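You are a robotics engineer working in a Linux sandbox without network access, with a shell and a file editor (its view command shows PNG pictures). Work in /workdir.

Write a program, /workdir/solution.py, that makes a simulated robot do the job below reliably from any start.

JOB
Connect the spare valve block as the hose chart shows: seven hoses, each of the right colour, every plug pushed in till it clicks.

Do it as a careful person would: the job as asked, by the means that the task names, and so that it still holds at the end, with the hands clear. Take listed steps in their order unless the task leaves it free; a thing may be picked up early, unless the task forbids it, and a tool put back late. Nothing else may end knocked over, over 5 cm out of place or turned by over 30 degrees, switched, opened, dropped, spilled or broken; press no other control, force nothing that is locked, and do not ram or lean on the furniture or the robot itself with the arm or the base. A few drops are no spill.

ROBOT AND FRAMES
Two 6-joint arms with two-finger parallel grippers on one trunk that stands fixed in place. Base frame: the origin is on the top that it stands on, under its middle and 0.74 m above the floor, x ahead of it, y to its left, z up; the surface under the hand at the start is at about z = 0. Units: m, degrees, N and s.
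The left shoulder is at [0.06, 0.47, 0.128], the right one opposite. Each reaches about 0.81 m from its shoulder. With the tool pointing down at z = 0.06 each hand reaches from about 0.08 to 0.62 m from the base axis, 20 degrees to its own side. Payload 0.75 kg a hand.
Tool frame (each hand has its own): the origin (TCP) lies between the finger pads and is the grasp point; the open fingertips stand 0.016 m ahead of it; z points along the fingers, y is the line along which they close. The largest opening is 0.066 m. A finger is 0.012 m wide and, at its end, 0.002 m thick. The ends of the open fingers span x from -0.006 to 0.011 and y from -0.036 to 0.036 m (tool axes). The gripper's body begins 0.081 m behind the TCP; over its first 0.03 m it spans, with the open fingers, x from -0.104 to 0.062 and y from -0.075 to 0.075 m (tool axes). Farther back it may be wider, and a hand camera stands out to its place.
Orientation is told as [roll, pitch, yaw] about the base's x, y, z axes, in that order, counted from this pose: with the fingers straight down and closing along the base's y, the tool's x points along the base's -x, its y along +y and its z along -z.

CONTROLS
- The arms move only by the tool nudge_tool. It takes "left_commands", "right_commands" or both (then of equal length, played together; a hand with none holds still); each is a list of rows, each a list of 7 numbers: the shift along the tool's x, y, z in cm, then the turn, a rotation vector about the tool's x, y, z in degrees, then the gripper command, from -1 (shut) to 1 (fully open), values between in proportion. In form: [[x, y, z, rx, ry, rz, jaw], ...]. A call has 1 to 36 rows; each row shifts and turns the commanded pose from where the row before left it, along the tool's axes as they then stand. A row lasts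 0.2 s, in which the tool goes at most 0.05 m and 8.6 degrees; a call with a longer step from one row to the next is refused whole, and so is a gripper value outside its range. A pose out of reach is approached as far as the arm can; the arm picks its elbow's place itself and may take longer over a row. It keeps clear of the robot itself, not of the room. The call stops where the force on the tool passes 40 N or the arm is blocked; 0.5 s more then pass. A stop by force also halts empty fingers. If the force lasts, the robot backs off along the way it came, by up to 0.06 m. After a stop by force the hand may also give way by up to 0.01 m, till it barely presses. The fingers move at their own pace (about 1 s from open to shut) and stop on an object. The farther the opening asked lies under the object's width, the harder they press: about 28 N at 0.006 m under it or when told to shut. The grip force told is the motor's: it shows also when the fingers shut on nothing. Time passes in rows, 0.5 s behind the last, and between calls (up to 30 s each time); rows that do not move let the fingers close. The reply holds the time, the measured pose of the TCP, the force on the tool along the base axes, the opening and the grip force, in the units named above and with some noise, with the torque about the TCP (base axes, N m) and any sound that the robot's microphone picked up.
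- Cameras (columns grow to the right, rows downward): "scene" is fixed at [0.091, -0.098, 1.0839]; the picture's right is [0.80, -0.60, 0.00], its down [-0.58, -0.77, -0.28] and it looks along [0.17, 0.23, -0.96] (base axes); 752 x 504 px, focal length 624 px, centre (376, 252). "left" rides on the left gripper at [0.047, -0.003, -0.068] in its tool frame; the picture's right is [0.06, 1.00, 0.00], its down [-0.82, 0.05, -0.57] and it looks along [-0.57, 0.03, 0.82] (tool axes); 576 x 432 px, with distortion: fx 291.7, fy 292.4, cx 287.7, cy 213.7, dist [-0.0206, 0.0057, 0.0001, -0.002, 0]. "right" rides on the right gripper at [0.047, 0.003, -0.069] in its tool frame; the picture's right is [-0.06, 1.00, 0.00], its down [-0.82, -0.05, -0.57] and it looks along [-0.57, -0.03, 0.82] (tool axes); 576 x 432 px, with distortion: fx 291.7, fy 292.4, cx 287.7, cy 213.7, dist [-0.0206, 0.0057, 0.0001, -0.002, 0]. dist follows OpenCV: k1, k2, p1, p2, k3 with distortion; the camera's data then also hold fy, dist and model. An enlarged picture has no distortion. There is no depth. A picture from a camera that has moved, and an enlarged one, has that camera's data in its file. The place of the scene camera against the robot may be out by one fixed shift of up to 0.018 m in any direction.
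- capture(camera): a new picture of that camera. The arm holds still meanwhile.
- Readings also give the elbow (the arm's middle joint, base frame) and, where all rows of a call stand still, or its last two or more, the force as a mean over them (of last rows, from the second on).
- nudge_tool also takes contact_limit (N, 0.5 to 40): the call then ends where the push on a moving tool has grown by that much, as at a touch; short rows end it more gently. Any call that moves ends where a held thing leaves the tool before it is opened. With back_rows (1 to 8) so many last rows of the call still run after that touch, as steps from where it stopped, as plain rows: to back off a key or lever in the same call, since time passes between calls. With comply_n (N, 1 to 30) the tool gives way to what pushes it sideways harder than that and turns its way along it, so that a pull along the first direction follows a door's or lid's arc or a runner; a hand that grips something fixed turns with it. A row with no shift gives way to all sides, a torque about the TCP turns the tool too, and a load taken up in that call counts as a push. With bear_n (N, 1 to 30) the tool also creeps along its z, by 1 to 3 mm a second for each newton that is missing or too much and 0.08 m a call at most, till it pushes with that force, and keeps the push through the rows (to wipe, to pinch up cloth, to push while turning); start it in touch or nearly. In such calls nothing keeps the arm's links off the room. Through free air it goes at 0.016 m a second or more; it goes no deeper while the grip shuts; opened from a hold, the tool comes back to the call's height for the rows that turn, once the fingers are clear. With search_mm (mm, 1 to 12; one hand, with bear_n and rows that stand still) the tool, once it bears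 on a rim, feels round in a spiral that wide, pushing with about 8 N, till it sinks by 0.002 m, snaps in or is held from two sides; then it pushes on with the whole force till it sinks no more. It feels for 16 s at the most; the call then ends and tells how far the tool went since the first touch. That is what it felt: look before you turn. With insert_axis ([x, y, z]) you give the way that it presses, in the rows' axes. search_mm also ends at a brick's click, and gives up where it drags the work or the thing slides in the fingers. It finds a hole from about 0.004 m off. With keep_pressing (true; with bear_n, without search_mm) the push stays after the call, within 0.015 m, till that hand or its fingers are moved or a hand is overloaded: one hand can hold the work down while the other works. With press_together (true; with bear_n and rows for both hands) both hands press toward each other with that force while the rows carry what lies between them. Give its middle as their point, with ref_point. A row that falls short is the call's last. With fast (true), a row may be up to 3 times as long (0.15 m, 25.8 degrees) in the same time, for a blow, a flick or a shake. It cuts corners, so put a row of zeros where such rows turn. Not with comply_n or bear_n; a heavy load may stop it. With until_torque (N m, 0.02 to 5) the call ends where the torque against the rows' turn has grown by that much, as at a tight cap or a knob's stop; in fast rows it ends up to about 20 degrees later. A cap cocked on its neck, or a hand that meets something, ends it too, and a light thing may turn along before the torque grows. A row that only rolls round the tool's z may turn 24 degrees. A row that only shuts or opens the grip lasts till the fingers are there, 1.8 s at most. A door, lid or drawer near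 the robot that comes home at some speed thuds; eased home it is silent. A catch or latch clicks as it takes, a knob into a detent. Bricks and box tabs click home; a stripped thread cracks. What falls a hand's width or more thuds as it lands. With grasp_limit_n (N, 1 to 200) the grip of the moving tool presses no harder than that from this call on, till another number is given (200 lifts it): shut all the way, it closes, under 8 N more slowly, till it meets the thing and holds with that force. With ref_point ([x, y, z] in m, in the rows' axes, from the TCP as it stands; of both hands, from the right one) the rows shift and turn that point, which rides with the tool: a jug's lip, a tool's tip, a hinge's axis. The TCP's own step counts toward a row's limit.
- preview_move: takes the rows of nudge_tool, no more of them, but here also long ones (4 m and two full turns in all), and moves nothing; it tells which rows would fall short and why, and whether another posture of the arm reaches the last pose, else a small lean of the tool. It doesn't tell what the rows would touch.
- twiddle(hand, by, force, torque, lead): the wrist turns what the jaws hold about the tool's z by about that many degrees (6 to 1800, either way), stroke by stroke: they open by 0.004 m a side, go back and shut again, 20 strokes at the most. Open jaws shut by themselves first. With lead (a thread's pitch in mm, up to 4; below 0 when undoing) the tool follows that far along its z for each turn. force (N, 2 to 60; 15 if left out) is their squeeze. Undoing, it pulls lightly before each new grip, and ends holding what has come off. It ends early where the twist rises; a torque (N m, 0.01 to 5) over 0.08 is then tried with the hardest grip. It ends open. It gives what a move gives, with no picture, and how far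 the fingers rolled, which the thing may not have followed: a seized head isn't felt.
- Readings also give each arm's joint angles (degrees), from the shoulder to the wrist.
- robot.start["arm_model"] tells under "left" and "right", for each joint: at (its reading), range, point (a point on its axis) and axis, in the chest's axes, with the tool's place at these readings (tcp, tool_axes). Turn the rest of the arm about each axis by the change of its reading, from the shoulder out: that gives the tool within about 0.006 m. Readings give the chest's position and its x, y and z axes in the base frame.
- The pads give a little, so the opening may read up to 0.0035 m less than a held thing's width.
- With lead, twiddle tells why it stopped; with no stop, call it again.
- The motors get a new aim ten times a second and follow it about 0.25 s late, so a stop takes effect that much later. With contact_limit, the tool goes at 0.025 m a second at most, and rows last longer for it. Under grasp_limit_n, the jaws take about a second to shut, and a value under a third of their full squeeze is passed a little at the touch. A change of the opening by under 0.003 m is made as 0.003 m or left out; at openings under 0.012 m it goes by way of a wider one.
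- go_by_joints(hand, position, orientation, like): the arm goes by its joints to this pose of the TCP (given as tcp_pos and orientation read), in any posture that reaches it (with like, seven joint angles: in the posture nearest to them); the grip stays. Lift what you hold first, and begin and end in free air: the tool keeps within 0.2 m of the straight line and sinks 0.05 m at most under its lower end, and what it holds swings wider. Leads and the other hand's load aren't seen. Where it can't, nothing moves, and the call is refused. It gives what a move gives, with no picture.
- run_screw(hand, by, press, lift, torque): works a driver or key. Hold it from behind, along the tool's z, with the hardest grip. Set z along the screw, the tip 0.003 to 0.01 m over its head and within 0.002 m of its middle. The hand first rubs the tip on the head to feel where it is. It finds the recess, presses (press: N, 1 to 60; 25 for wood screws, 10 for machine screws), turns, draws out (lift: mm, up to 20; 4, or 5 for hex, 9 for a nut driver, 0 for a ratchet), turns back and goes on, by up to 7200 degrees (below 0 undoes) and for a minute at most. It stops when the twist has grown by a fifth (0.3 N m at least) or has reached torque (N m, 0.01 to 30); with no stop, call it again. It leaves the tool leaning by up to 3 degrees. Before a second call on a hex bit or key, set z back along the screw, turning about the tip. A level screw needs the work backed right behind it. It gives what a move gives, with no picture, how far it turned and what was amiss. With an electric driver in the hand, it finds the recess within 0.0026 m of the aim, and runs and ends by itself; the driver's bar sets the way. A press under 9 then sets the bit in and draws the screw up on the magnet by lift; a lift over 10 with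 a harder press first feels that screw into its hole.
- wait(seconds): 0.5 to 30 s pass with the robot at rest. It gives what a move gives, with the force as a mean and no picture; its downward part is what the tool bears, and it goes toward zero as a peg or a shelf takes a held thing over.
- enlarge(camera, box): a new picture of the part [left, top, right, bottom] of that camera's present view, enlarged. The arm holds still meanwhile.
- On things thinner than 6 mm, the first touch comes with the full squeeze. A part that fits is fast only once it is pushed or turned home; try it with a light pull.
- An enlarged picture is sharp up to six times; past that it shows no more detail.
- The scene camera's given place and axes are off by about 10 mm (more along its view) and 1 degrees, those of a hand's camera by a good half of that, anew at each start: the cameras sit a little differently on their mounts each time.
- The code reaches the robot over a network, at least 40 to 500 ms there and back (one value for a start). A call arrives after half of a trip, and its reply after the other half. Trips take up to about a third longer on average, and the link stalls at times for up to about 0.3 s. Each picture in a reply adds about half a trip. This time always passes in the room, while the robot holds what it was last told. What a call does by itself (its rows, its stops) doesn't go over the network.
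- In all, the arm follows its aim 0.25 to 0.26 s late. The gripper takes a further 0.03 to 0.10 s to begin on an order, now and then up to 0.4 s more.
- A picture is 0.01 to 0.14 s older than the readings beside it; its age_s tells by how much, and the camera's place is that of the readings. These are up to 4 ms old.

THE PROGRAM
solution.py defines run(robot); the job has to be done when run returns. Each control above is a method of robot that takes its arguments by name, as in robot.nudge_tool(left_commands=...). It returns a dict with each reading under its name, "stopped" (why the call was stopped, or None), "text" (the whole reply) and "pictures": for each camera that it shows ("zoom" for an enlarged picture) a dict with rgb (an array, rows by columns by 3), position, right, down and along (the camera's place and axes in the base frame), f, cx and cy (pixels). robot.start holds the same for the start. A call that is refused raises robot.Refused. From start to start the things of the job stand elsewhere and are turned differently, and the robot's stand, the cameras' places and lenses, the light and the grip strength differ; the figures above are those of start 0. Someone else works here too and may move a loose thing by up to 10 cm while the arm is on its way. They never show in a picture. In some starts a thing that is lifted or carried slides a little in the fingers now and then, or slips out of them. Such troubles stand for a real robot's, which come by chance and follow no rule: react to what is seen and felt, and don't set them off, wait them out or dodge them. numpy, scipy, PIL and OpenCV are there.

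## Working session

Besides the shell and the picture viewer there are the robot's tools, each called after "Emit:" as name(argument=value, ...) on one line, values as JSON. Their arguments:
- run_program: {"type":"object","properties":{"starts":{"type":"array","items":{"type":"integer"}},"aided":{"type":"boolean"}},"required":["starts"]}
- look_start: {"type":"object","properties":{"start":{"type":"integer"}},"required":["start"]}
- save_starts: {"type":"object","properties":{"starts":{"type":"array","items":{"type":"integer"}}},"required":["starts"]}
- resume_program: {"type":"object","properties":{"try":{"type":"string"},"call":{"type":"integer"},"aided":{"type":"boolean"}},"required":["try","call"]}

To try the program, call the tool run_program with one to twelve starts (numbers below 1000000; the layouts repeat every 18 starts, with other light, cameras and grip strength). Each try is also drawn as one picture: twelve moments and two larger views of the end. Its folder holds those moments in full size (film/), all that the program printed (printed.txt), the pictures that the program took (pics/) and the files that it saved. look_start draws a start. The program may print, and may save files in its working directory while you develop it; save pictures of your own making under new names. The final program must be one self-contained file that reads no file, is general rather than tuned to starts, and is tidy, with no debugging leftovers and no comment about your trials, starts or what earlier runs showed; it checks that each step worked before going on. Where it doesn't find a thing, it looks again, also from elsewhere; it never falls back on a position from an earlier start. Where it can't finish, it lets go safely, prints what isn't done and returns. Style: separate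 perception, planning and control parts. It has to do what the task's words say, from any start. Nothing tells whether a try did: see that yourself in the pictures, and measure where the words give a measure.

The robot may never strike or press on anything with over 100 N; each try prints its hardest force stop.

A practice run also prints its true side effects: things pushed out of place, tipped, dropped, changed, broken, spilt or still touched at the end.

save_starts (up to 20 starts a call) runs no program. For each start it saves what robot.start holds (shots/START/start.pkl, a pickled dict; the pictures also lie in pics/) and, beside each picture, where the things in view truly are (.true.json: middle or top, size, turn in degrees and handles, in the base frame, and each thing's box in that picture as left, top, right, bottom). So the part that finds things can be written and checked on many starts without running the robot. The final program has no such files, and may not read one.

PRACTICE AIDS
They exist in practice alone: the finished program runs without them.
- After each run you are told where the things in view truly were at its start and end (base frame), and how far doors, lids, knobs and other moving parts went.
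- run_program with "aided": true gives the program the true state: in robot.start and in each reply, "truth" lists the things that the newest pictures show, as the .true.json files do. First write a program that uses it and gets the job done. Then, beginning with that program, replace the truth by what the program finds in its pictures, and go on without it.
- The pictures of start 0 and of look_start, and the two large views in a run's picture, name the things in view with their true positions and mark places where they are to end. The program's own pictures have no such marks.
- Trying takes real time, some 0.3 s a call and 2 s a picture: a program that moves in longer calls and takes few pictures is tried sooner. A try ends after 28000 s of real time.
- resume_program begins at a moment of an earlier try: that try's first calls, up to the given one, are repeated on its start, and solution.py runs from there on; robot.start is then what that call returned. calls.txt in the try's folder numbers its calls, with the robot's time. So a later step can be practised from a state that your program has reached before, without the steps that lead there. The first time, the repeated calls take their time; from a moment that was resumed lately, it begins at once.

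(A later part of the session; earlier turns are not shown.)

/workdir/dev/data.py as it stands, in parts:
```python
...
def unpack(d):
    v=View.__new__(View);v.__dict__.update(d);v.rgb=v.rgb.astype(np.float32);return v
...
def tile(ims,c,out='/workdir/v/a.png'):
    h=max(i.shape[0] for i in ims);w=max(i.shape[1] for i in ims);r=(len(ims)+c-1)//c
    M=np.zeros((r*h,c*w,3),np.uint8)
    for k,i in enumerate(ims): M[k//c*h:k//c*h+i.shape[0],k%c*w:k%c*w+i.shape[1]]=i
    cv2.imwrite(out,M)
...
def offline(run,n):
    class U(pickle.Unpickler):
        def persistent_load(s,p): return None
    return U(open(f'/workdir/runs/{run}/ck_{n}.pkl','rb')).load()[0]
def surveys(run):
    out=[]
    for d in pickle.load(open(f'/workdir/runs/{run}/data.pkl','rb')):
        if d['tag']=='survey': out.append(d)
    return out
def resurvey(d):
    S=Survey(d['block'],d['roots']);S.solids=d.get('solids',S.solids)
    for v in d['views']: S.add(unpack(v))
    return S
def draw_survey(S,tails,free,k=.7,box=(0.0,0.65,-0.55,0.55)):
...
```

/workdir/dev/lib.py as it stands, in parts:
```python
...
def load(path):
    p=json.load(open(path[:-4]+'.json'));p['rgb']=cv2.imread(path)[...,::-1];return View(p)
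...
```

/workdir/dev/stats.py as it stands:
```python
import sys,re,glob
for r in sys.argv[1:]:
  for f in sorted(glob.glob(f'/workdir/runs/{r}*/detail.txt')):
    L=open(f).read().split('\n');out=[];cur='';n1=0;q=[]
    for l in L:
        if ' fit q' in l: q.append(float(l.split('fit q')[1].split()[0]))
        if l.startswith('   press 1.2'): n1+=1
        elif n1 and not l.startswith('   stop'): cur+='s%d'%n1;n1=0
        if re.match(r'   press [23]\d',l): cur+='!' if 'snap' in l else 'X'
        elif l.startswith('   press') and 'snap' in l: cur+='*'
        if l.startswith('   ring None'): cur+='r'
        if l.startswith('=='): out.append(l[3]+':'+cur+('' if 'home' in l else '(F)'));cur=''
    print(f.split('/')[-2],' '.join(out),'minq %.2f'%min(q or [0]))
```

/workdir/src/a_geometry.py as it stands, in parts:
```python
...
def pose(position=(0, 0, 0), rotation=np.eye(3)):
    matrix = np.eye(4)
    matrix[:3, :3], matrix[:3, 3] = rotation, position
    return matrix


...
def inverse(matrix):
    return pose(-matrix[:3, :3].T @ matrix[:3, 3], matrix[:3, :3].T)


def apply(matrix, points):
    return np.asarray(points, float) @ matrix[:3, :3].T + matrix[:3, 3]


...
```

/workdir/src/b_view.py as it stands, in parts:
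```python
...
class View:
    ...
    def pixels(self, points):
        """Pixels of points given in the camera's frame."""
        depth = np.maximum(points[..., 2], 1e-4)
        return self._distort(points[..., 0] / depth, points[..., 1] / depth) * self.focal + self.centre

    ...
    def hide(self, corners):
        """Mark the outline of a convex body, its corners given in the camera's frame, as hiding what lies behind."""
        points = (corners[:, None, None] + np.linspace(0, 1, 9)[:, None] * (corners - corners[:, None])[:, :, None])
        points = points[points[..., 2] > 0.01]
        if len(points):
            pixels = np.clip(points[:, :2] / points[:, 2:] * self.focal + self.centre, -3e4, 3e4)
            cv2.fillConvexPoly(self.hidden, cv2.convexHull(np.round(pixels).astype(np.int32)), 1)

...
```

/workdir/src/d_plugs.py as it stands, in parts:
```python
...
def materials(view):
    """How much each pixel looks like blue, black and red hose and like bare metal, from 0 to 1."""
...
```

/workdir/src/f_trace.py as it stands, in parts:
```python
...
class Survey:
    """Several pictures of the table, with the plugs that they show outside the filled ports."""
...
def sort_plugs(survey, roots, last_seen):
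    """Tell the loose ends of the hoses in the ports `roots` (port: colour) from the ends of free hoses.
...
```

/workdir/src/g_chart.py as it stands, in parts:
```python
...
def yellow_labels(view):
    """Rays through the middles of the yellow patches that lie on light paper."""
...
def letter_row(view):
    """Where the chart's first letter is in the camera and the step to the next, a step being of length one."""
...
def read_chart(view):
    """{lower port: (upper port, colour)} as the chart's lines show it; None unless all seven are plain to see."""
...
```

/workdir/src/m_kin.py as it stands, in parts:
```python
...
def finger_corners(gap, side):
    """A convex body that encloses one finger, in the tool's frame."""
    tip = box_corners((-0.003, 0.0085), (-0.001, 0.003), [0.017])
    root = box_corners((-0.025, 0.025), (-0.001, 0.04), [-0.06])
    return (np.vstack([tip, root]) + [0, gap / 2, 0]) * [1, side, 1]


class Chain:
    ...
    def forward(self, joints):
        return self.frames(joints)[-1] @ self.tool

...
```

Emit:
run_program(starts=[8,0,1,2,6,9])

```text
start 8: the program ran to its end; ended at 1284 s after 936 calls; force stops 11, the hardest at 40 N; side effects: none; picture: runs/030_start8/film.png
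truly, at the start (base frame, m): blue air hose middle [0.453, 0.32, 0.004]; hose plug middle [0.313, 0.309, 0.007], turned -85.0 degrees; hose plug middle [0.594, 0.331, 0.007], turned -85.0 degrees; blue air hose middle [0.444, 0.271, 0.004]; hose plug middle [0.305, 0.25, 0.007], turned -81.0 degrees; hose plug middle [0.584, 0.293, 0.007], turned -81.0 degrees; blue air hose middle [0.409, 0.199, 0.004]; hose plug middle [0.268, 0.193, 0.007], turned -88.0 degrees; hose plug middle [0.55, 0.204, 0.007], turned -88.0 degrees; blue air hose middle [0.393, 0.145, 0.004]; hose plug middle [0.252, 0.146, 0.007], turned -90.0 degrees; hose plug middle [0.534, 0.144, 0.007], turned -91.0 degrees; black air hose middle [0.462, -0.162, 0.042]; hose plug middle [0.341, -0.104, 0.025], turned 92.0 degrees; hose plug middle [0.587, -0.215, 0.009], turned 44.0 degrees; black air hose middle [0.37, -0.197, 0.006]
truly, at the end (base frame, m): blue air hose middle [0.356, 0.042, 0.067]; hose plug middle [0.399, 0.087, 0.034], turned 90.0 degrees; hose plug middle [0.454, 0.019, 0.1], turned -89.0 degrees; blue air hose middle [0.355, 0.064, 0.07]; hose plug middle [0.399, 0.053, 0.034], turned 89.0 degrees; hose plug middle [0.454, 0.087, 0.1], turned -90.0 degrees; blue air hose middle [0.355, -0.01, 0.071]; hose plug middle [0.399, 0.019, 0.034], turned 89.0 degrees; hose plug middle [0.454, -0.015, 0.1], turned -90.0 degrees; blue air hose middle [0.355, 0.017, 0.071]; hose plug middle [0.398, -0.015, 0.034], turned 89.0 degrees; hose plug middle [0.454, 0.053, 0.1], turned -89.0 degrees; black air hose middle [0.449, -0.178, 0.042]; hose plug middle [0.356, -0.081, 0.023], turned 68.0 degrees; hose plug middle [0.546, -0.271, 0.009], turned 25.0 degrees; black air hose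 middle [0.355, -0.088, 0.074]
port 1: stopped in row 5 (left hand): the held thing left the tool; the commanded pose is now the measured one
port 6: the plug is no longer where it was seen
port 6: the plug is no longer where it was seen
port 6: the plug is no longer where it was seen
port 6: the plug is no longer where it was seen
port 6: no plug was found that the hand can take
port 6: no plug was found that the hand can take
port 6: no plug was found that the hand can take
port 6: no plug was found that the hand can take
port C: stopped in row 7 (left hand): the held thing left the tool; the commanded pose is now the measured one
port C: stopped in row 5 (left hand): the held thing left the tool; the commanded pose is now the measured one
Not done: no plug is home in port 6, E.

start 0: the program ran to its end; ended at 1541 s after 994 calls; force stops 7, the hardest at 40 N; side effects: none; picture: runs/030_start0/film.png
truly, at the start (base frame, m): blue air hose middle [0.329, 0.375, 0.004]; hose plug middle [0.192, 0.409, 0.007], turned -104.0 degrees; hose plug middle [0.466, 0.341, 0.007], turned -104.0 degrees; blue air hose middle [0.306, 0.305, 0.004]; hose plug middle [0.167, 0.329, 0.007], turned -100.0 degrees; hose plug middle [0.445, 0.282, 0.007], turned -100.0 degrees; blue air hose middle [0.351, 0.256, 0.004]; hose plug middle [0.21, 0.269, 0.007], turned -95.0 degrees; hose plug middle [0.491, 0.244, 0.007], turned -95.0 degrees; blue air hose middle [0.341, 0.187, 0.004]; hose plug middle [0.201, 0.173, 0.007], turned -84.0 degrees; hose plug middle [0.482, 0.201, 0.007], turned -84.0 degrees; black air hose middle [0.479, -0.163, 0.004]; hose plug middle [0.341, -0.134, 0.007], turned -103.0 degrees; hose plug middle [0.618, -0.183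, 0.007], turned -95.0 degrees; black air hose middle [0.431, -0.104, 0.004]
truly, at the end (base frame, m): blue air hose middle [0.355, 0.092, 0.066]; hose plug middle [0.454, 0.069, 0.1], turned 90.0 degrees; hose plug middle [0.398, 0.137, 0.034], turned -90.0 degrees; blue air hose middle [0.355, 0.114, 0.072]; hose plug middle [0.399, 0.103, 0.034], turned 89.0 degrees; hose plug middle [0.454, 0.137, 0.1], turned -89.0 degrees; blue air hose middle [0.354, 0.042, 0.073]; hose plug middle [0.399, 0.069, 0.034], turned 90.0 degrees; hose plug middle [0.453, 0.035, 0.1], turned -89.0 degrees; blue air hose middle [0.355, 0.068, 0.07]; hose plug middle [0.399, 0.035, 0.034], turned 88.0 degrees; hose plug middle [0.454, 0.103, 0.1], turned -90.0 degrees; black air hose middle [0.355, -0.001, 0.07]; hose plug middle [0.399, -0.033, 0.034], turned 90.0 degrees; hose plug middle [0.453, 0.001, 0.1], turned -92.0 degrees; black air hose middle [0.356, -0.032, 0.072]
port 1: the hand has no room to take the plug
port 1: the hand has no room to take the plug
port 1: the hand has no room to take the plug
port 1: the hand has no room to take the plug
port 1: the hand has no room to take the plug
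port 1: the hand has no room to take the plug
port 1: the hand has no room to take the plug
port G: the plug did not click home
Done: 1-C blue, 2-A blue, 3-D blue, 4-B blue, 5-G black, 6-E black, 7-F red.

start 1: the program ran to its end; ended at 1215 s after 854 calls; force stops 6, the hardest at 40 N; side effects: none; picture: runs/030_start1/film.png
truly, at the start (base frame, m): blue air hose middle [0.358, 0.296, 0.008]; hose plug middle [0.248, 0.384, 0.007], turned -127.0 degrees; hose plug middle [0.46, 0.199, 0.007], turned -140.0 degrees; blue air hose middle [0.438, 0.304, 0.004]; hose plug middle [0.297, 0.306, 0.007], turned -89.0 degrees; hose plug middle [0.578, 0.297, 0.007], turned -93.0 degrees; blue air hose middle [0.37, 0.237, 0.004]; hose plug middle [0.23, 0.255, 0.007], turned -97.0 degrees; hose plug middle [0.51, 0.219, 0.007], turned -97.0 degrees; blue air hose middle [0.373, 0.151, 0.004]; hose plug middle [0.232, 0.147, 0.007], turned -88.0 degrees; hose plug middle [0.514, 0.156, 0.007], turned -88.0 degrees; black air hose middle [0.378, -0.197, 0.004]; hose plug middle [0.24, -0.219, 0.007], turned -77.0 degrees; hose plug middle [0.519, -0.195, 0.007], turned -94.0 degrees; black air hose middle [0.292, -0.178, 0.006]
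truly, at the end (base frame, m): blue air hose middle [0.429, 0.353, 0.005]; hose plug middle [0.567, 0.324, 0.007], turned -99.0 degrees; blue air hose middle [0.355, 0.065, 0.076]; hose plug middle [0.399, 0.053, 0.034], turned 89.0 degrees; hose plug middle [0.454, 0.087, 0.1], turned -90.0 degrees; blue air hose middle [0.355, -0.008, 0.073]; hose plug middle [0.399, 0.019, 0.034], turned 89.0 degrees; hose plug middle [0.454, -0.015, 0.1], turned -90.0 degrees; blue air hose middle [0.355, 0.018, 0.07]; hose plug middle [0.399, -0.015, 0.034], turned 89.0 degrees; hose plug middle [0.454, 0.053, 0.1], turned -90.0 degrees; black air hose middle [0.354, -0.085, 0.07]; hose plug middle [0.399, -0.049, 0.034], turned 91.0 degrees; hose plug middle [0.453, -0.116, 0.1], turned -92.0 degrees; black air hose middle [0.355, -0.056, 0.078]; hose plug middle [0.398, -0.083, 0.034], turned -89.0 degrees
port 1: the left arm cannot reach [0.301 0.382 0.17 ]
port 1: the left arm cannot reach [0.304 0.38  0.17 ]
port 1: the left arm cannot reach [0.302 0.381 0.17 ]
port 1: the left arm cannot reach [0.303 0.38  0.17 ]
port 1: the left arm cannot reach [0.3   0.381 0.17 ]
port 1: the left arm cannot reach [0.301 0.381 0.17 ]
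port 1: the left arm cannot reach [0.303 0.381 0.17 ]
port 1: the left arm cannot reach [0.303 0.381 0.17 ]
port G: stopped in row 5 (right hand): the held thing left the tool; the commanded pose is now the measured one
Not done: no plug is home in port 1, C.

start 2: the program ran to its end; ended at 1133 s after 868 calls; force stops 15, the hardest at 40 N; side effects: none; picture: runs/030_start2/film.png
truly, at the start (base frame, m): blue air hose middle [0.363, 0.319, 0.004]; hose plug middle [0.223, 0.303, 0.007], turned -84.0 degrees; hose plug middle [0.503, 0.335, 0.007], turned -84.0 degrees; blue air hose middle [0.328, 0.25, 0.004]; hose plug middle [0.188, 0.233, 0.007], turned -83.0 degrees; hose plug middle [0.468, 0.266, 0.007], turned -83.0 degrees; blue air hose middle [0.324, 0.203, 0.004]; hose plug middle [0.184, 0.191, 0.007], turned -85.0 degrees; hose plug middle [0.464, 0.217, 0.007], turned -83.0 degrees; blue air hose middle [0.4, 0.191, 0.004]; hose plug middle [0.263, 0.159, 0.007], turned -77.0 degrees; hose plug middle [0.538, 0.224, 0.007], turned -76.0 degrees; black air hose middle [0.401, -0.188, 0.004]; hose plug middle [0.26, -0.19, 0.007], turned -89.0 degrees; hose plug middle [0.542, -0.187, 0.007], turned -89.0 degrees; black air hose middle [0.369, -0.232, 0.007]
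truly, at the end (base frame, m): blue air hose middle [0.356, 0.042, 0.067]; hose plug middle [0.399, 0.087, 0.034], turned 90.0 degrees; hose plug middle [0.454, 0.019, 0.1], turned -90.0 degrees; blue air hose middle [0.355, 0.063, 0.072]; hose plug middle [0.399, 0.053, 0.034], turned 89.0 degrees; hose plug middle [0.454, 0.087, 0.1], turned -90.0 degrees; blue air hose middle [0.355, -0.008, 0.073]; hose plug middle [0.399, 0.019, 0.034], turned 89.0 degrees; hose plug middle [0.454, -0.015, 0.1], turned -89.0 degrees; blue air hose middle [0.355, 0.019, 0.07]; hose plug middle [0.399, -0.014, 0.034], turned 88.0 degrees; hose plug middle [0.453, 0.054, 0.1], turned -90.0 degrees; black air hose middle [0.355, -0.054, 0.073]; hose plug middle [0.399, -0.083, 0.034], turned 90.0 degrees; hose plug middle [0.454, -0.049, 0.1], turned -91.0 degrees; black air hose middle [0.354, -0.085, 0.071]
Done: 1-C blue, 2-A blue, 3-D blue, 4-B blue, 5-G black, 6-E black, 7-F red.

start 6: the program ran to its end; ended at 1406 s after 913 calls; force stops 11, the hardest at 40 N; side effects: none; picture: runs/030_start6/film.png
truly, at the start (base frame, m): blue air hose middle [0.322, 0.28, 0.004]; hose plug middle [0.186, 0.242, 0.007], turned -74.0 degrees; hose plug middle [0.458, 0.318, 0.007], turned -74.0 degrees; blue air hose middle [0.296, 0.183, 0.004]; hose plug middle [0.154, 0.181, 0.007], turned -89.0 degrees; hose plug middle [0.436, 0.187, 0.007], turned -88.0 degrees; blue air hose middle [0.354, 0.169, 0.004]; hose plug middle [0.214, 0.157, 0.007], turned -82.0 degrees; hose plug middle [0.495, 0.172, 0.007], turned -90.0 degrees; blue air hose middle [0.311, 0.105, 0.004]; hose plug middle [0.17, 0.093, 0.007], turned -85.0 degrees; hose plug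 middle [0.451, 0.116, 0.007], turned -85.0 degrees; black air hose middle [0.379, -0.212, 0.007]; hose plug middle [0.243, -0.248, 0.007], turned -75.0 degrees; hose plug middle [0.516, -0.177, 0.008], turned -76.0 degrees; black air hose middle [0.432, -0.3, 0.004]
truly, at the end (base frame, m): blue air hose middle [0.306, -0.008, 0.067]; hose plug middle [0.349, 0.037, 0.034], turned 90.0 degrees; hose plug middle [0.404, -0.031, 0.1], turned -89.0 degrees; blue air hose middle [0.305, 0.015, 0.072]; hose plug middle [0.349, 0.003, 0.034], turned 89.0 degrees; hose plug middle [0.404, 0.037, 0.1], turned -90.0 degrees; blue air hose middle [0.305, -0.059, 0.072]; hose plug middle [0.349, -0.031, 0.034], turned 90.0 degrees; hose plug middle [0.404, -0.065, 0.1], turned -90.0 degrees; blue air hose middle [0.305, -0.033, 0.071]; hose plug middle [0.348, -0.065, 0.034], turned 89.0 degrees; hose plug middle [0.403, 0.003, 0.1], turned -89.0 degrees; black air hose middle [0.305, -0.134, 0.071]; hose plug middle [0.349, -0.099, 0.034], turned 91.0 degrees; hose plug middle [0.404, -0.167, 0.1], turned -91.0 degrees; black air hose middle [0.432, -0.3, 0.004]
port 6: the right arm cannot reach [ 0.318 -0.348  0.053]
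port 6: the right arm cannot reach [ 0.319 -0.348  0.053]
port 6: the right arm cannot reach [ 0.32  -0.348  0.057]
port 6: the right arm cannot reach [ 0.321 -0.348  0.054]
port 6: the right arm cannot reach [ 0.32  -0.348  0.053]
port 6: the right arm cannot reach [ 0.319 -0.347  0.053]
port 6: the right arm cannot reach [ 0.32  -0.347  0.053]
port 6: the right arm cannot reach [ 0.319 -0.345  0.057]
Not done: no plug is home in port 6, E.

start 9: the program ran to its end; ended at 1649 s after 930 calls; force stops 9, the hardest at 40 N; side effects: chassis spacer tipped; picture: runs/030_start9/film.png
truly, at the start (base frame, m): blue air hose middle [0.507, 0.316, 0.004]; hose plug middle [0.372, 0.356, 0.007], turned -107.0 degrees; hose plug middle [0.642, 0.275, 0.007], turned -107.0 degrees; blue air hose middle [0.409, 0.248, 0.004]; hose plug middle [0.268, 0.243, 0.007], turned -88.0 degrees; hose plug middle [0.55, 0.252, 0.007], turned -88.0 degrees; blue air hose middle [0.503, 0.174, 0.004]; hose plug middle [0.364, 0.155, 0.007], turned -85.0 degrees; hose plug middle [0.641, 0.204, 0.007], turned -75.0 degrees; blue air hose middle [0.404, 0.129, 0.004]; hose plug middle [0.265, 0.109, 0.007], turned -84.0 degrees; hose plug middle [0.542, 0.159, 0.007], turned -76.0 degrees; black air hose middle [0.382, -0.16, 0.004]; hose plug middle [0.243, -0.14, 0.007], turned -98.0 degrees; hose plug middle [0.522, -0.18, 0.007], turned -98.0 degrees; black air hose middle [0.405, -0.221, 0.004]
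truly, at the end (base frame, m): blue air hose middle [0.507, 0.316, 0.004]; hose plug middle [0.372, 0.356, 0.007], turned -107.0 degrees; hose plug middle [0.642, 0.275, 0.007], turned -107.0 degrees; blue air hose middle [0.355, -0.008, 0.074]; hose plug middle [0.399, 0.019, 0.034], turned 89.0 degrees; hose plug middle [0.454, -0.015, 0.1], turned -89.0 degrees; blue air hose middle [0.533, 0.177, 0.004]; hose plug middle [0.394, 0.158, 0.007], turned -85.0 degrees; hose plug middle [0.672, 0.205, 0.007], turned -77.0 degrees; blue air hose middle [0.355, 0.018, 0.071]; hose plug middle [0.399, -0.015, 0.034], turned 89.0 degrees; hose plug middle [0.453, 0.053, 0.1], turned -92.0 degrees; black air hose middle [0.355, -0.084, 0.071]; hose plug middle [0.399, -0.049, 0.034], turned 91.0 degrees; hose plug middle [0.454, -0.117, 0.1], turned -91.0 degrees; black air hose middle [0.354, -0.054, 0.073]
port 2: the left arm cannot reach [0.404 0.159 0.271]
port 2: the hand has no room to take the plug
port 2: the left arm cannot reach [0.382 0.351 0.17 ]
port 2: the hand has no room to take the plug
port 1: the left arm cannot reach [0.38  0.352 0.17 ]
port 1: the hand has no room to take the plug
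port 1: the left arm cannot reach [0.38  0.352 0.17 ]
port 1: the hand has no room to take the plug
port 7: stopped in row 5 (right hand): the held thing left the tool; the commanded pose is now the measured one
port 2: the left arm cannot reach [0.379 0.351 0.17 ]
port 2: the hand has no room to take the plug
port 2: the left arm cannot reach [0.379 0.352 0.17 ]
port 2: the hand has no room to take the plug
port 1: the left arm cannot reach [0.38  0.352 0.17 ]
port 1: the hand has no room to take the plug
port 1: the left arm cannot reach [0.377 0.353 0.17 ]
port 1: the hand has no room to take the plug
Not done: no plug is home in port 1, 2, A, C.
```

```bash
cd /workdir; python dev/stats.py 030; for s in 0 1 6 9 8; do echo "--- $s"; grep -E "chose|!!|loose|chart|==" runs/030_start$s/detail.txt | grep -B3 -A1 -E '!!|chart|RAISED' | cut -c1-110| head -24; done; python - <<'E'
import pickle,numpy as np
st=pickle.load(open('/workdir/shots/0/start.pkl','rb'))
for s in ('left','right'): print(st['arm_model'][s]['range'])
E
```

```text
030_start0 4:s9! 3:s9! 2:s8! 1:(F) 1:(F) 1:(F) 1:(F) 5:s8* 6:s9X 7:s8! 1:(F) 1:(F) 1:(F) 1:s7* E:s9! F:s8! G:s10(F) G:X! D:s8* C:s8* B:s8! A:s7! minq 0.13
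030_start1 4:s11* 3:s9! 2:s11! 1:(F) 1:(F) 1:(F) 1:(F) 5:s8! 6:s7* 7:s12* 1:(F) 1:(F) 1:(F) 1:(F) E:s7* F:s8* G:(F) G:s11! D:s11! B:s9X! A:s8! minq 0.14
030_start2 4:s9X! 3:s7X! 2:s8! 1:s7! 5:s11* 6:s9! 7:s8! E:s9X! F:s9! G:s10! D:s9X! C:s9! B:s8X* A:s8! minq 0.14
030_start6 4:s8! 3:s8! 2:s7! 1:s8! 5:s10! 6:(F) 6:(F) 6:(F) 6:(F) 7:s9! 6:(F) 6:(F) 6:(F) 6:(F) F:s8X* G:s9! D:s9X! C:s8X! B:s7! A:s12X! minq 0.14
030_start8 4:s12X! 3:s9! 2:s7* 1:(F) 1:s9* 5:s8! 6:(F) 6:(F) 6:(F) 6:(F) 7:s10r! 6:(F) 6:(F) 6:(F) 6:(F) F:s8! G:s8! D:s8X! C:(F) C:(F) C:s11X! B:s11! A:s9! minq 0.15
030_start9 4:s8! 3:s7! 2:(F) 2:(F) 2:(F) 2:(F) 1:(F) 1:(F) 1:(F) 1:(F) 5:s11! 6:s8! 7:(F) 7:s9! 2:(F) 2:(F) 2:(F) 2:(F) 1:(F) 1:(F) 1:(F) 1:(F) E:s8! F:s8! G:s7! D:s8! B:s7X! minq 0.15
--- 0
  chart False
  chart True
  chose blue [206.1 171.5   7. ] -173 score 0.94
--
== 2 home call 183 t 271.4
  chose blue [197.5 407.1   7. ] 165 score 0.95
  loose [197.3 407.6   7. ] [  0.   0. 165.] flat
!! port 1: the hand has no room to take the plug
== 1 FAILED call 204 t 314.3
  chose blue [465.5 339.3   7. ] -15 score 0.92
  loose [468.5 339.    7. ] [  0.   0. -15.] flat
!! port 1: the hand has no room to take the plug
== 1 FAILED call 225 t 357.0
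  chose blue [198.3 406.5   7. ] 165 score 0.95
  loose [197.  408.2   7. ] [  0.   0. 165.] flat
!! port 1: the hand has no room to take the plug
== 1 FAILED call 246 t 399.3
  chose blue [462.4 340.7   7. ] -15 score 0.91
  loose [467.3 339.8   7. ] [  0.   0. -15.] flat
!! port 1: the hand has no room to take the plug
== 1 FAILED call 267 t 440.7
--
== 7 home call 442 t 702.1
  chose blue [197.7 406.7   7. ] 165 score 0.95
--- 1
  chart False
  chart True
  chose blue [239.2 147.    7. ] 180 score 0.90
--
  loose [302.5 308.2   7. ] [  0.   0. 180.] flat
== 2 home call 181 t 248.4
  chose blue [296.7 383.    7. ] 165 score 0.92
!! port 1: the left arm cannot reach [0.301 0.382 0.17 ]
== 1 FAILED call 199 t 281.7
  chose blue [299.9 381.4   7. ] 165 score 0.91
!! port 1: the left arm cannot reach [0.304 0.38  0.17 ]
== 1 FAILED call 217 t 313.4
  chose blue [298.2 381.8   7. ] 165 score 0.93
!! port 1: the left arm cannot reach [0.302 0.381 0.17 ]
== 1 FAILED call 235 t 343.3
  chose blue [299.4 381.4   7. ] 165 score 0.92
!! port 1: the left arm cannot reach [0.303 0.38  0.17 ]
== 1 FAILED call 253 t 374.5
--
  loose [ 267.1 -262.9    7. ] [  0.   0. 180.] flat
== 7 home call 428 t 616.1
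  chose blue [295.8 382.4   7. ] 165 score 0.92
!! port 1: the left arm cannot reach [0.3   0.381 0.17 ]
== 1 FAILED call 447 t 654.0
--- 6
  chart False
  chart False
  chart True
  chose blue [183.1  93.2   7. ] -173 score 0.94
--
== 5 home call 296 t 435.8
  chose black [ 314.7 -349.3    7. ] -165 score 0.89
  loose [ 314.1 -349.7    7. ] [   0.    0. -165.] flat
!! port 6: the right arm cannot reach [ 0.318 -0.348  0.053]
== 6 FAILED call 315 t 471.2
  chose black [ 316.1 -347.8    7. ] -165 score 0.89
  loose [ 314.1 -350.3    7. ] [   0.    0. -165.] flat
!! port 6: the right arm cannot reach [ 0.319 -0.348  0.053]
== 6 FAILED call 338 t 516.9
  chose black [ 314.5 -349.1    7. ] -165 score 0.91
  loose [ 313.9 -349.8    7. ] [   0.    0. -165.] flat
!! port 6: the right arm cannot reach [ 0.32  -0.348  0.057]
== 6 FAILED call 361 t 563.2
  chose black [ 312.6 -349.9    7. ] -165 score 0.89
  loose [ 314.9 -349.7    7. ] [   0.    0. -165.] flat
!! port 6: the right arm cannot reach [ 0.321 -0.348  0.054]
== 6 FAILED call 384 t 609.6
--
== 7 home call 438 t 688.0
--- 9
  chart False
  chart False
  chart False
  chart True
  chose blue [266.5 108.3   7. ] -173 score 0.94
--
== 3 home call 138 t 229.4
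  chose blue [368.5 155.9   7. ] -173 score 0.95
  loose [363.9 154.8   7. ] [   0.    0. -172.] flat
!! port 2: the left arm cannot reach [0.404 0.159 0.271]
== 2 FAILED call 169 t 288.6
  chose blue [396.9 158.1   7. ] -173 score 0.95
  loose [396.1 158.2   7. ] [   0.    0. -172.] flat
!! port 2: the hand has no room to take the plug
== 2 FAILED call 190 t 333.0
  chose blue [377.9 351.8   7. ] 165 score 0.94
!! port 2: the left arm cannot reach [0.382 0.351 0.17 ]
== 2 FAILED call 208 t 370.9
  chose blue [396.2 158.8   7. ] -173 score 0.96
  loose [397.4 159.    7. ] [   0.    0. -172.] flat
!! port 2: the hand has no room to take the plug
== 2 FAILED call 229 t 414.4
  chose blue [376.4 352.9   7. ] 165 score 0.95
!! port 1: the left arm cannot reach [0.38  0.352 0.17 ]
--- 8
  chart True
  chose blue [248.3 145.3   7. ] 180 score 0.95
--
== 2 home call 193 t 246.2
  chose blue [311.6 307.9   7. ] -173 score 0.94
  loose [312.  307.3   7. ] [   0.    0. -172.] flat
!! port 1: stopped in row 5 (left hand): the held thing left the tool; the commanded pose is now the measured 
== 1 FAILED call 214 t 278.1
--
  loose [ 246.2 -241.8    7. ] [   0.    0. -165.] flat
== 5 home call 334 t 440.7
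  chose black [ 359.5 -102.1    7. ] 158 score 0.76
!! port 6: the plug is no longer where it was seen
== 6 FAILED call 354 t 478.4
  chose black [ 358.  -101.6    7. ] 158 score 0.77
!! port 6: the plug is no longer where it was seen
== 6 FAILED call 374 t 514.4
  chose black [ 359.6 -102.2    7. ] 158 score 0.76
!! port 6: the plug is no longer where it was seen
== 6 FAILED call 394 t 552.0
  chose black [360.7 -80.1   7. ] 172 score 0.71
!! port 6: the plug is no longer where it was seen
== 6 FAILED call 414 t 588.5
  chose red [ 225. -161.    7.] 165 score 0.90
[[-175.0, 175.0], [-104.0, 70.0], [0.0, 0.0], [2.0, 178.0], [-175.0, 175.0], [-105.0, 126.0], [-175.0, 175.0]]
[[-175.0, 175.0], [-104.0, 70.0], [0.0, 0.0], [2.0, 178.0], [-175.0, 175.0], [-105.0, 126.0], [-175.0, 175.0]]
```

```bash
cd /workdir && cat > dev/t21.py <<'E'
from data import *
ims=[]
for s in (0,6,9):
    for d in pickle.load(open(f'/workdir/runs/030_start{s}/data.pkl','rb')):
        if d['tag']=='chart':
            v=unpack(d['v']);im=bgr(v);L=yellow_labels(v)
            for p in v.pixels(L): cv2.circle(im,tuple(p.astype(int)),3,(0,0,255),-1)
            print(s,len(L),letter_row(v) is not None,read_chart(v) is not None);ims.append(cv2.resize(im,(480,360)))
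tile(ims,3)
E
cd dev; python t21.py; cd ..; awk '/== 5 home/,/== 6 home/' runs/030_start0/detail.txt | tail -12; awk '/== F home/,/== G home/' runs/030_start0/detail.txt | tail -n +22 | cut -c1-100| head -50
```

```text
0 17 False False
0 15 True True
6 13 False False
6 18 False False
6 14 True True
9 13 False False
9 13 True False
9 15 True False
9 13 True True
   #89 call 374 fit q 0.37 [-0.2  0.4 -0.6] [ 0.4 -1.2 -0.3]
   ring [ 0.2  0.3 -0.1]
   tip [ 7.2 -0.1 -0. ] collar [-34.1   0.2  -0.9] clicks 1
   creep err [-2.5 -2.   0.5] [0.  0.2 0.1] F [ -9.6 -15.8  -0.1]
   creep err [-1.8 -1.7 -3.4] [-0.2  0.3  0.1] F [-10.7 -17.   -1.2]
   press 3.5 [-32.9  -1.    0.3] [-12. -18.  -0.] 7.1  
   press 3.5 [-32.7  -0.8   0.3] [-10.  -8.   0.] 7.4  
   press 3.5 [-32.6  -0.6   0.3] [-8. -2.  4.] 7.4  
   press 3.5 [-32.4  -0.3   0.3] [-18. -12.   0.] 7.4  
   press 3.5 [-31.8   0.2   1.6] [-22. -19.  -1.] 7.6  
   press 20.0 [-29.8   0.2   1.6] [-34. -14.  -0.] 7.4  
== 6 home call 387 t 622.0
   press 1.2 [-8.4  0.2 -0.4] [-11.  -4.  -0.] 14.5  
   press 1.2 [-8.1  0.2 -0.4] [-12.  -4.  -2.] 14.5  
   press 1.2 [-7.7  0.2 -0.1] [-19. -11.  -4.] 14.5  
   press 1.2 [-6.1  0.4  1.1] [-22. -14.  -7.] 14.5  
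   #169 call 716 fit q 0.22 [ 0.8  0.2 -0.6] [ 2.1  3.7 -0.3]
   ring [ 0.1  0.1 -0.3]
   tip [ 7.4  0.  -0.7] collar [-33.9   0.2   2. ] clicks 5
   ring [-0.4 -0.3 -0. ]
   #170 call 719 fit q 0.40 [-1.   1.5  0.6] [15.5  2.3 -4.5]
   ring [-0.4 -0.3 -0. ]
   tip [ 6.7 -0.1 -0.3] collar [-34.5   3.1   1.3] clicks 5
   creep err [-2.1  2.4  1.2] [ 0.3 -0.1  0.1] F [-13.4 -16.9  -4.4]
   creep err [-4.8  3.8  0.8] [0.3 0.4 0.2] F [-14.2 -15.4  -0.2]
   press 3.5 [-34.1   6.6   1. ] [-14. -10.   4.] 7.6  
   press 3.5 [-33.4   6.2   0.6] [-23. -19.   0.] 7.4  
   stop: stopped in row 2 (right hand): the held thing left the tool; the commanded pose is now the 
   press 3.5 [-28.6   1.7  -2.1] [-2. -3. -0.] 6.7  STOP
   ring [-0.3  0.1  0.2]
   #171 call 730 fit q 0.34 [ 0.7  1.2 -0.1] [31.9  0.2 -2.8]
   ring [-0.3  0.1  0.2]
   tip [ 7.7 -0.1 -0.5] collar [-33.7   2.   -0.3] clicks 5
   creep err [-0.7 -1.   1.8] [-0.1 -0.2  0.1] F [-13.3 -17.1  -3.8]
   creep err [-3.6  2.4 -0. ] [0.3 0.5 0.1] F [-18.8 -18.6  -0.1]
   press 3.5 [-33.2   4.3  -0.5] [-14.  -7.   4.] 7.1  
   stop: stopped in row 2 (right hand): the held thing left the tool; the commanded pose is now the 
   press 3.5 [-29.7   0.7  -1.5] [-3. -2.  0.] 6.4  STOP
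   ring [ 0.   0.2 -0. ]
   #172 call 740 fit q 0.34 [-0.1  1.1 -0. ] [38.8  0.7 -2.2]
   ring [ 0.   0.2 -0. ]
   tip [ 7.6  0.  -0.3] collar [-33.8   1.6   0.2] clicks 5
   creep err [-1.1 -0.4  1.6] [ 0.1 -0.1  0.1] F [-12.9 -15.4  -4.4]
   creep err [-4.   2.7  0.1] [-0.1  0.3  0.2] F [-3.2  3.3  7.9]
   press 3.5 [-33.4   4.   -0.3] [-6.  1.  7.] 7.1  
   stop: stopped in row 2 (right hand): the held thing left the tool; the commanded pose is now the 
   press 3.5 [-29.   -0.1  -1. ] [-3. -1. -0.] 6.4  STOP
   ring [-0.  -0.1  0.2]
   #173 call 750 fit q 0.35 [ 0.5  0.7 -0. ] [-14.2   0.8  -1.9]
   ring [-0.  -0.1  0.2]
   tip [ 8.1 -0.  -0.5] collar [-33.2   1.4   0.1] clicks 5
   creep err [0.7 1.3 2.4] [ 0.  -0.3  0.1] F [-13.5 -15.5  -3.5]
   creep err [-2.2  2.8  1.5] [0.4 0.2 0.1] F [-19.5 -21.    0.5]
   stop: stopped in row 2 (right hand): the held thing left the tool; the commanded pose is now the 
   press 3.5 [-31.7   2.8  -0.3] [-1. -2.  0.] 6.9  STOP
!! port G: the plug did not click home
== G FAILED call 758 t 1203.6
   ring [-0.9  0.   0.1]
   #174 call 763 fit q 0.33 [-0.4  1.1 -0.1] [-9.1  0.6 -2.5]
   ring [-0.9  0.   0.1]
   tip [ 7.9 -0.  -0.5] collar [-33.4   1.8  -0.1] clicks 5
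   creep err [-0.1 -0.3  1.9] [-0.1 -0.1 -0.1] F [-13.  -16.8  -4.6]
```

View /workdir/v/a.png

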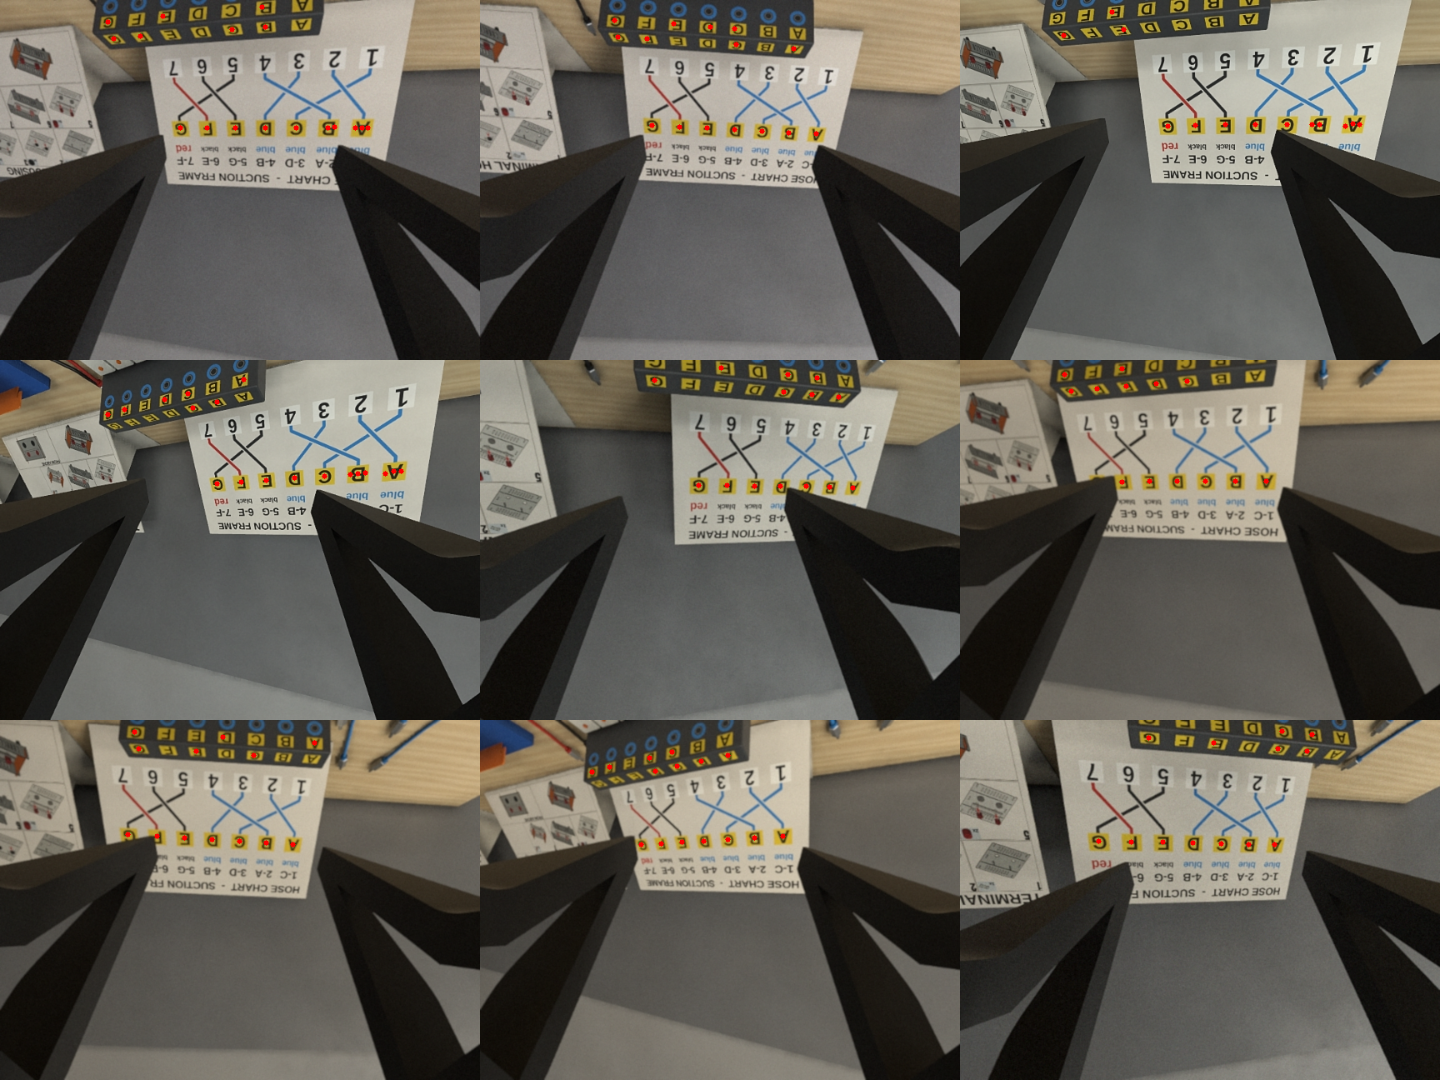

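```bash
cd /workdir && grep -n -E "capture|enlarge" runs/030_start8/calls.txt | sed -n '1,400p' | awk -F: '$1>345 && $1<358' | cut -c1-80; ls runs/030_start8/pics | awk -F_ '$1>=350 && $1<=354' ; ls runs/030_start9/film; grep -E "==|!!" runs/030_start9/detail.txt | sed -n 19,26p
```

```text
346:346 460.4 s capture
348:348 465.4 s capture
350:350 469.5 s capture
352:352 476.0 s capture
356:356 481.7 s capture
00_0s.png
01_52s.png
02_107s.png
03_151s.png
04_241s.png
05_384s.png
06_599s.png
07_778s.png
08_961s.png
09_1125s.png
10_1394s.png
11_1649s.png
== 5 home call 366 t 671.3
== 6 home call 421 t 758.8
!! port 7: stopped in row 5 (right hand): the held thing left the tool; the commanded pose is now the measured one
== 7 FAILED call 440 t 794.1
== 7 home call 496 t 882.1
!! port 2: the left arm cannot reach [0.379 0.351 0.17 ]
== 2 FAILED call 515 t 923.8
!! port 2: the hand has no room to take the plug
```

View /workdir/runs/030_start9/film.png

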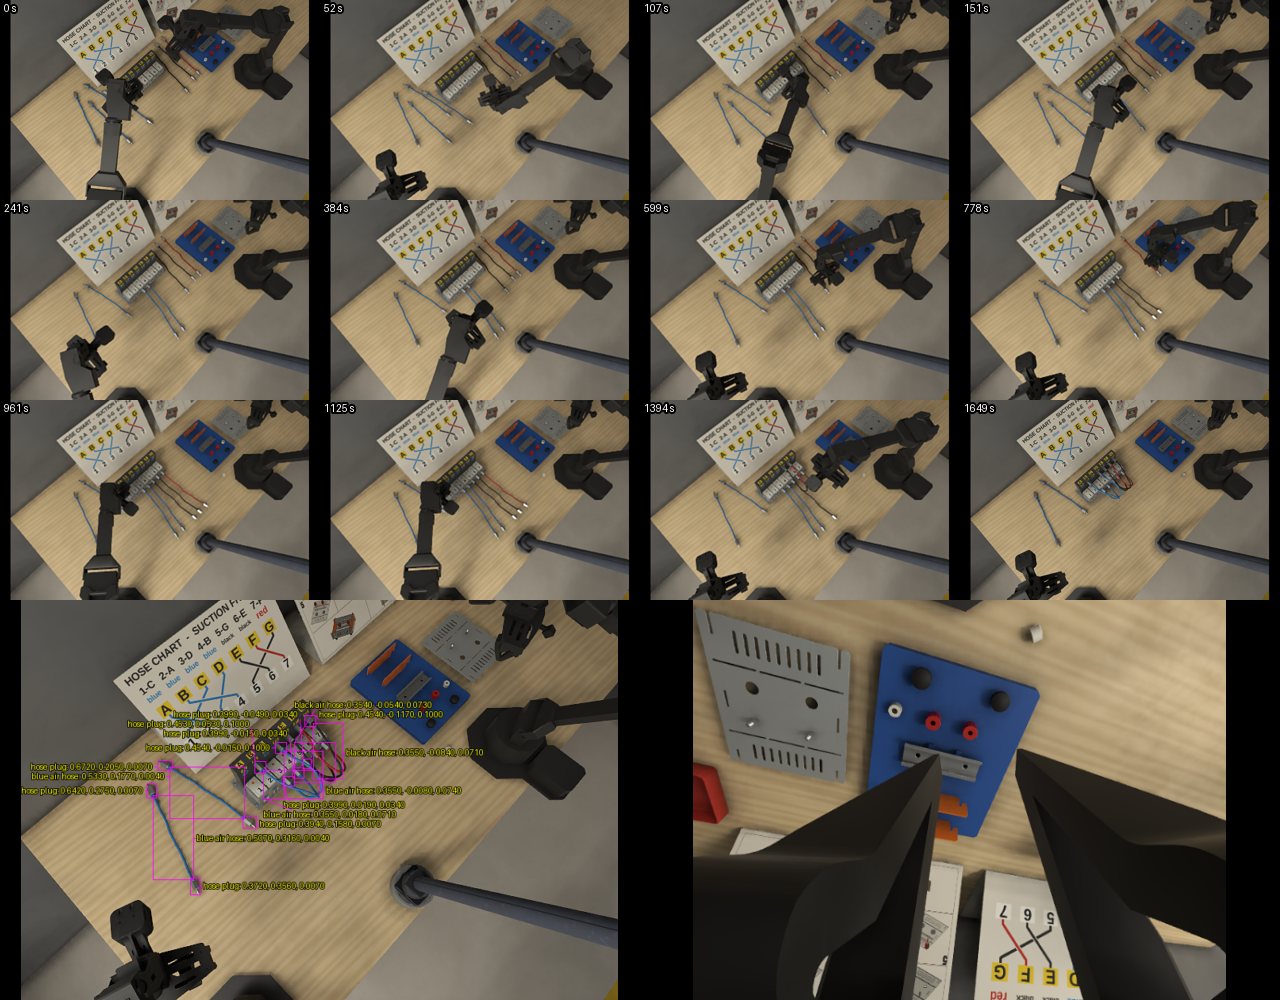

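```bash
cd /workdir && awk '/== 6 home/,/== 7 home/' runs/030_start9/detail.txt | grep -v "  press" | cut -c1-150 | head -30; cat > dev/t22.py <<'E'
from data import *
D=surveys('030_start9');ims=[]
for d in D:
    if '6' in d['roots'] and '7' not in d['roots'] or ('7' in d['roots'] and len(ims)<3):
        S=resurvey(d);t,f=sort_plugs(S,d['roots'],d['last'])
        ims.append(draw_survey(S,t,f,1.0,(0.05,0.65,-0.5,0.0)))
tile(ims[:4],2)
E
cd dev; python t22.py; ls ../runs/030_start8/pics | sed -n 100,125p | tr '\n' ' '
```

```text
== 6 home call 421 t 758.8
  tails {'3': (113, 70, 165), '4': (111, 26, 165), '5': (113, -58, 180), '6': (113, -102, -173)} missing [] free 2
  chose red [ 261.3 -251.7    7. ] 172 score 0.87
   #103 call 428 fit q 0.32 [ 0.8 -2.4 -0.7] [-2.   1.  -4.3]
   #104 call 428 fit q 0.28 [ 1.5 -2.3 -5.1] [-1.5  5.5 -4.3]
   #105 call 428 fit q 0.21 [  2.9  -2.1 -10.2] [ 0.3  8.  -4.4]
   #106 call 428 fit q 0.17 [ 1.2 -1.  -7.2] [ 6.2 16.9 -3. ]
   #107 call 428 fit q 0.16 [-1.3  0.8  4.4] [17.5 26.  -4.4]
  loose [ 262.5 -255.8    7. ] [  0.   0. 180.] flat
   #108 call 430 fit q 0.40 [-0.2 -1.7  0.8] [-0.6  1.7 -4.2]
   creep err [ 0.3 -0.8  0.6] [0.2 0.2 0. ] F [0.6 0.5 3.4]
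   stop: stopped in row 5 (right hand): the held thing left the tool; the commanded pose is now the measured one
!! port 7: stopped in row 5 (right hand): the held thing left the tool; the commanded pose is now the measured one
== 7 FAILED call 440 t 794.1
  tails {'3': (115, 70, 165), '4': (113, 26, 165), '5': (113, -58, 180), '6': (115, -98, 180)} missing [] free 1
  chose red [ 257.4 -250.1    7. ] 172 score 0.90
   #110 call 447 fit q 0.34 [-0.9  0.2 -1.2] [-1.8  0.9  2.5]
   #111 call 447 fit q 0.30 [-0.7  0.4 -3.5] [-0.6  6.1  2.3]
   #112 call 447 fit q 0.25 [ 1.   0.7 -9.8] [-0.2  8.6  2.5]
   #113 call 447 fit q 0.18 [-0.6  1.3 -6.8] [ 5.8 17.4  4. ]
   #114 call 447 fit q 0.17 [-2.   2.6  2.4] [17.3 23.3  2.8]
  loose [ 257.3 -250.5    7. ] [  0.   0. 172.] flat
   #115 call 449 fit q 0.38 [-2.1  0.4  0.7] [-1.6  1.5  2.3]
   creep err [-1.3 -0.9 -1. ] [-0.1  0.4 -0.2] F [ 0.9  1.2 -5.3]
   #116 call 461 fit q 0.24 [-0.9  0.9  0.2] [-0.3  0.9  1.2]
   ring [ 0.3  0.2 -0.2]
   tip [-19.9  -1.5  -3.8] collar [-61.3  -2.2  -2.9] clicks 2
   creep err [-0.3 -1.  -1.9] [-0.4  0.2 -0.3] F [ -6.2 -12.4   0.6]
   #117 call 477 fit q 0.25 [-0.4  0.1  0.4] [-2.7 -1.3 -0.9]
   ring [0.4 0.1 0. ]
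311_right.png 313_right.json 313_right.png 315_right.json 315_right.png 318_right.json 318_right.png 320_right.json 320_right.png 322_right.json 322_right.png 324_right.json 324_right.png 326_right.json 326_right.png 328_right.json 328_right.png 329_zoom.json 329_zoom.png 332_zoom.json 332_zoom.png 345_zoom.json 345_zoom.png 360_zoom.json 360_zoom.png 363_zoom.json 
```

View /workdir/v/a.png

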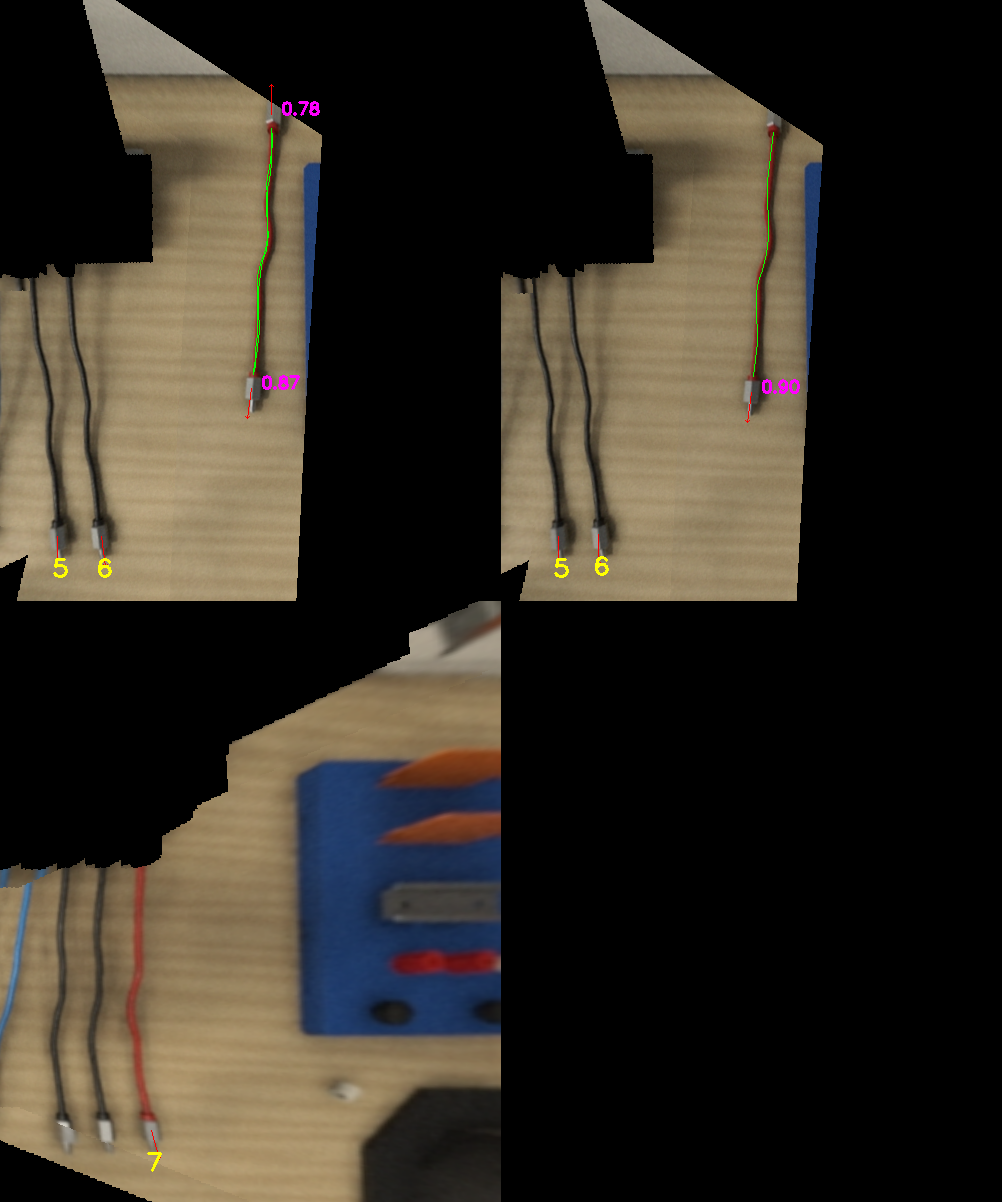

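```bash
cd /workdir && cat > dev/t23.py <<'E'
from data import *
job=offline('030_start8',334);B=job.hands[1].block;ims=[]
for f in sorted(glob.glob('/workdir/runs/030_start8/pics/*_right.json')):
    j=json.load(open(f))
    if j['position'][2]<0.21 and j['position'][0]>0.37 and j['position'][1]<-0.05:
        v=load(f[:-5]+'.png');h=job.hands[1]
        read=pose(-h.camera_bias)@v.reported@inverse(h.given_mount);jt=h.chain.inverse(read,np.radians([50,20,60,0,100,-100]));v.camera=h.chain.forward(jt+h.offsets)@h.mount
        for side in (-1,1): v.hide(apply(inverse(h.mount),finger_corners(0.066,side)))
        S=Survey(B,'12345');S.add(v,0.2);print(f[-14:],v.camera[:3,3],[(p.colour,(p.centre*1000).round(),round(p.yaw),round(p.score,2)) for p in S.plugs])
        im=bgr(v);im[v.hidden>0]//=2;ims+=[im,(v.materials[...,[0,3,1]]*255).astype(np.uint8)]
tile(ims[:4],2)
E
cd dev; python t23.py
```

```text
394_right.json [ 0.4083 -0.1259  0.1935] []
416_right.json [ 0.4064 -0.1256  0.1933] [('blue', array([136.,  69.,   7.]), 158, 0.62)]
437_right.json [ 0.4073 -0.1255  0.1944] [('blue', array([136.,  69.,   7.]), 158, 0.61)]
458_right.json [ 0.4126 -0.0912  0.1943] [('blue', array([134.,  66.,   7.]), 165, 0.66), ('blue', array([134.,  26.,   7.]), 158, 0.61), ('black', array([ 340., -108.,    7.]), 150, 0.57)]
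```

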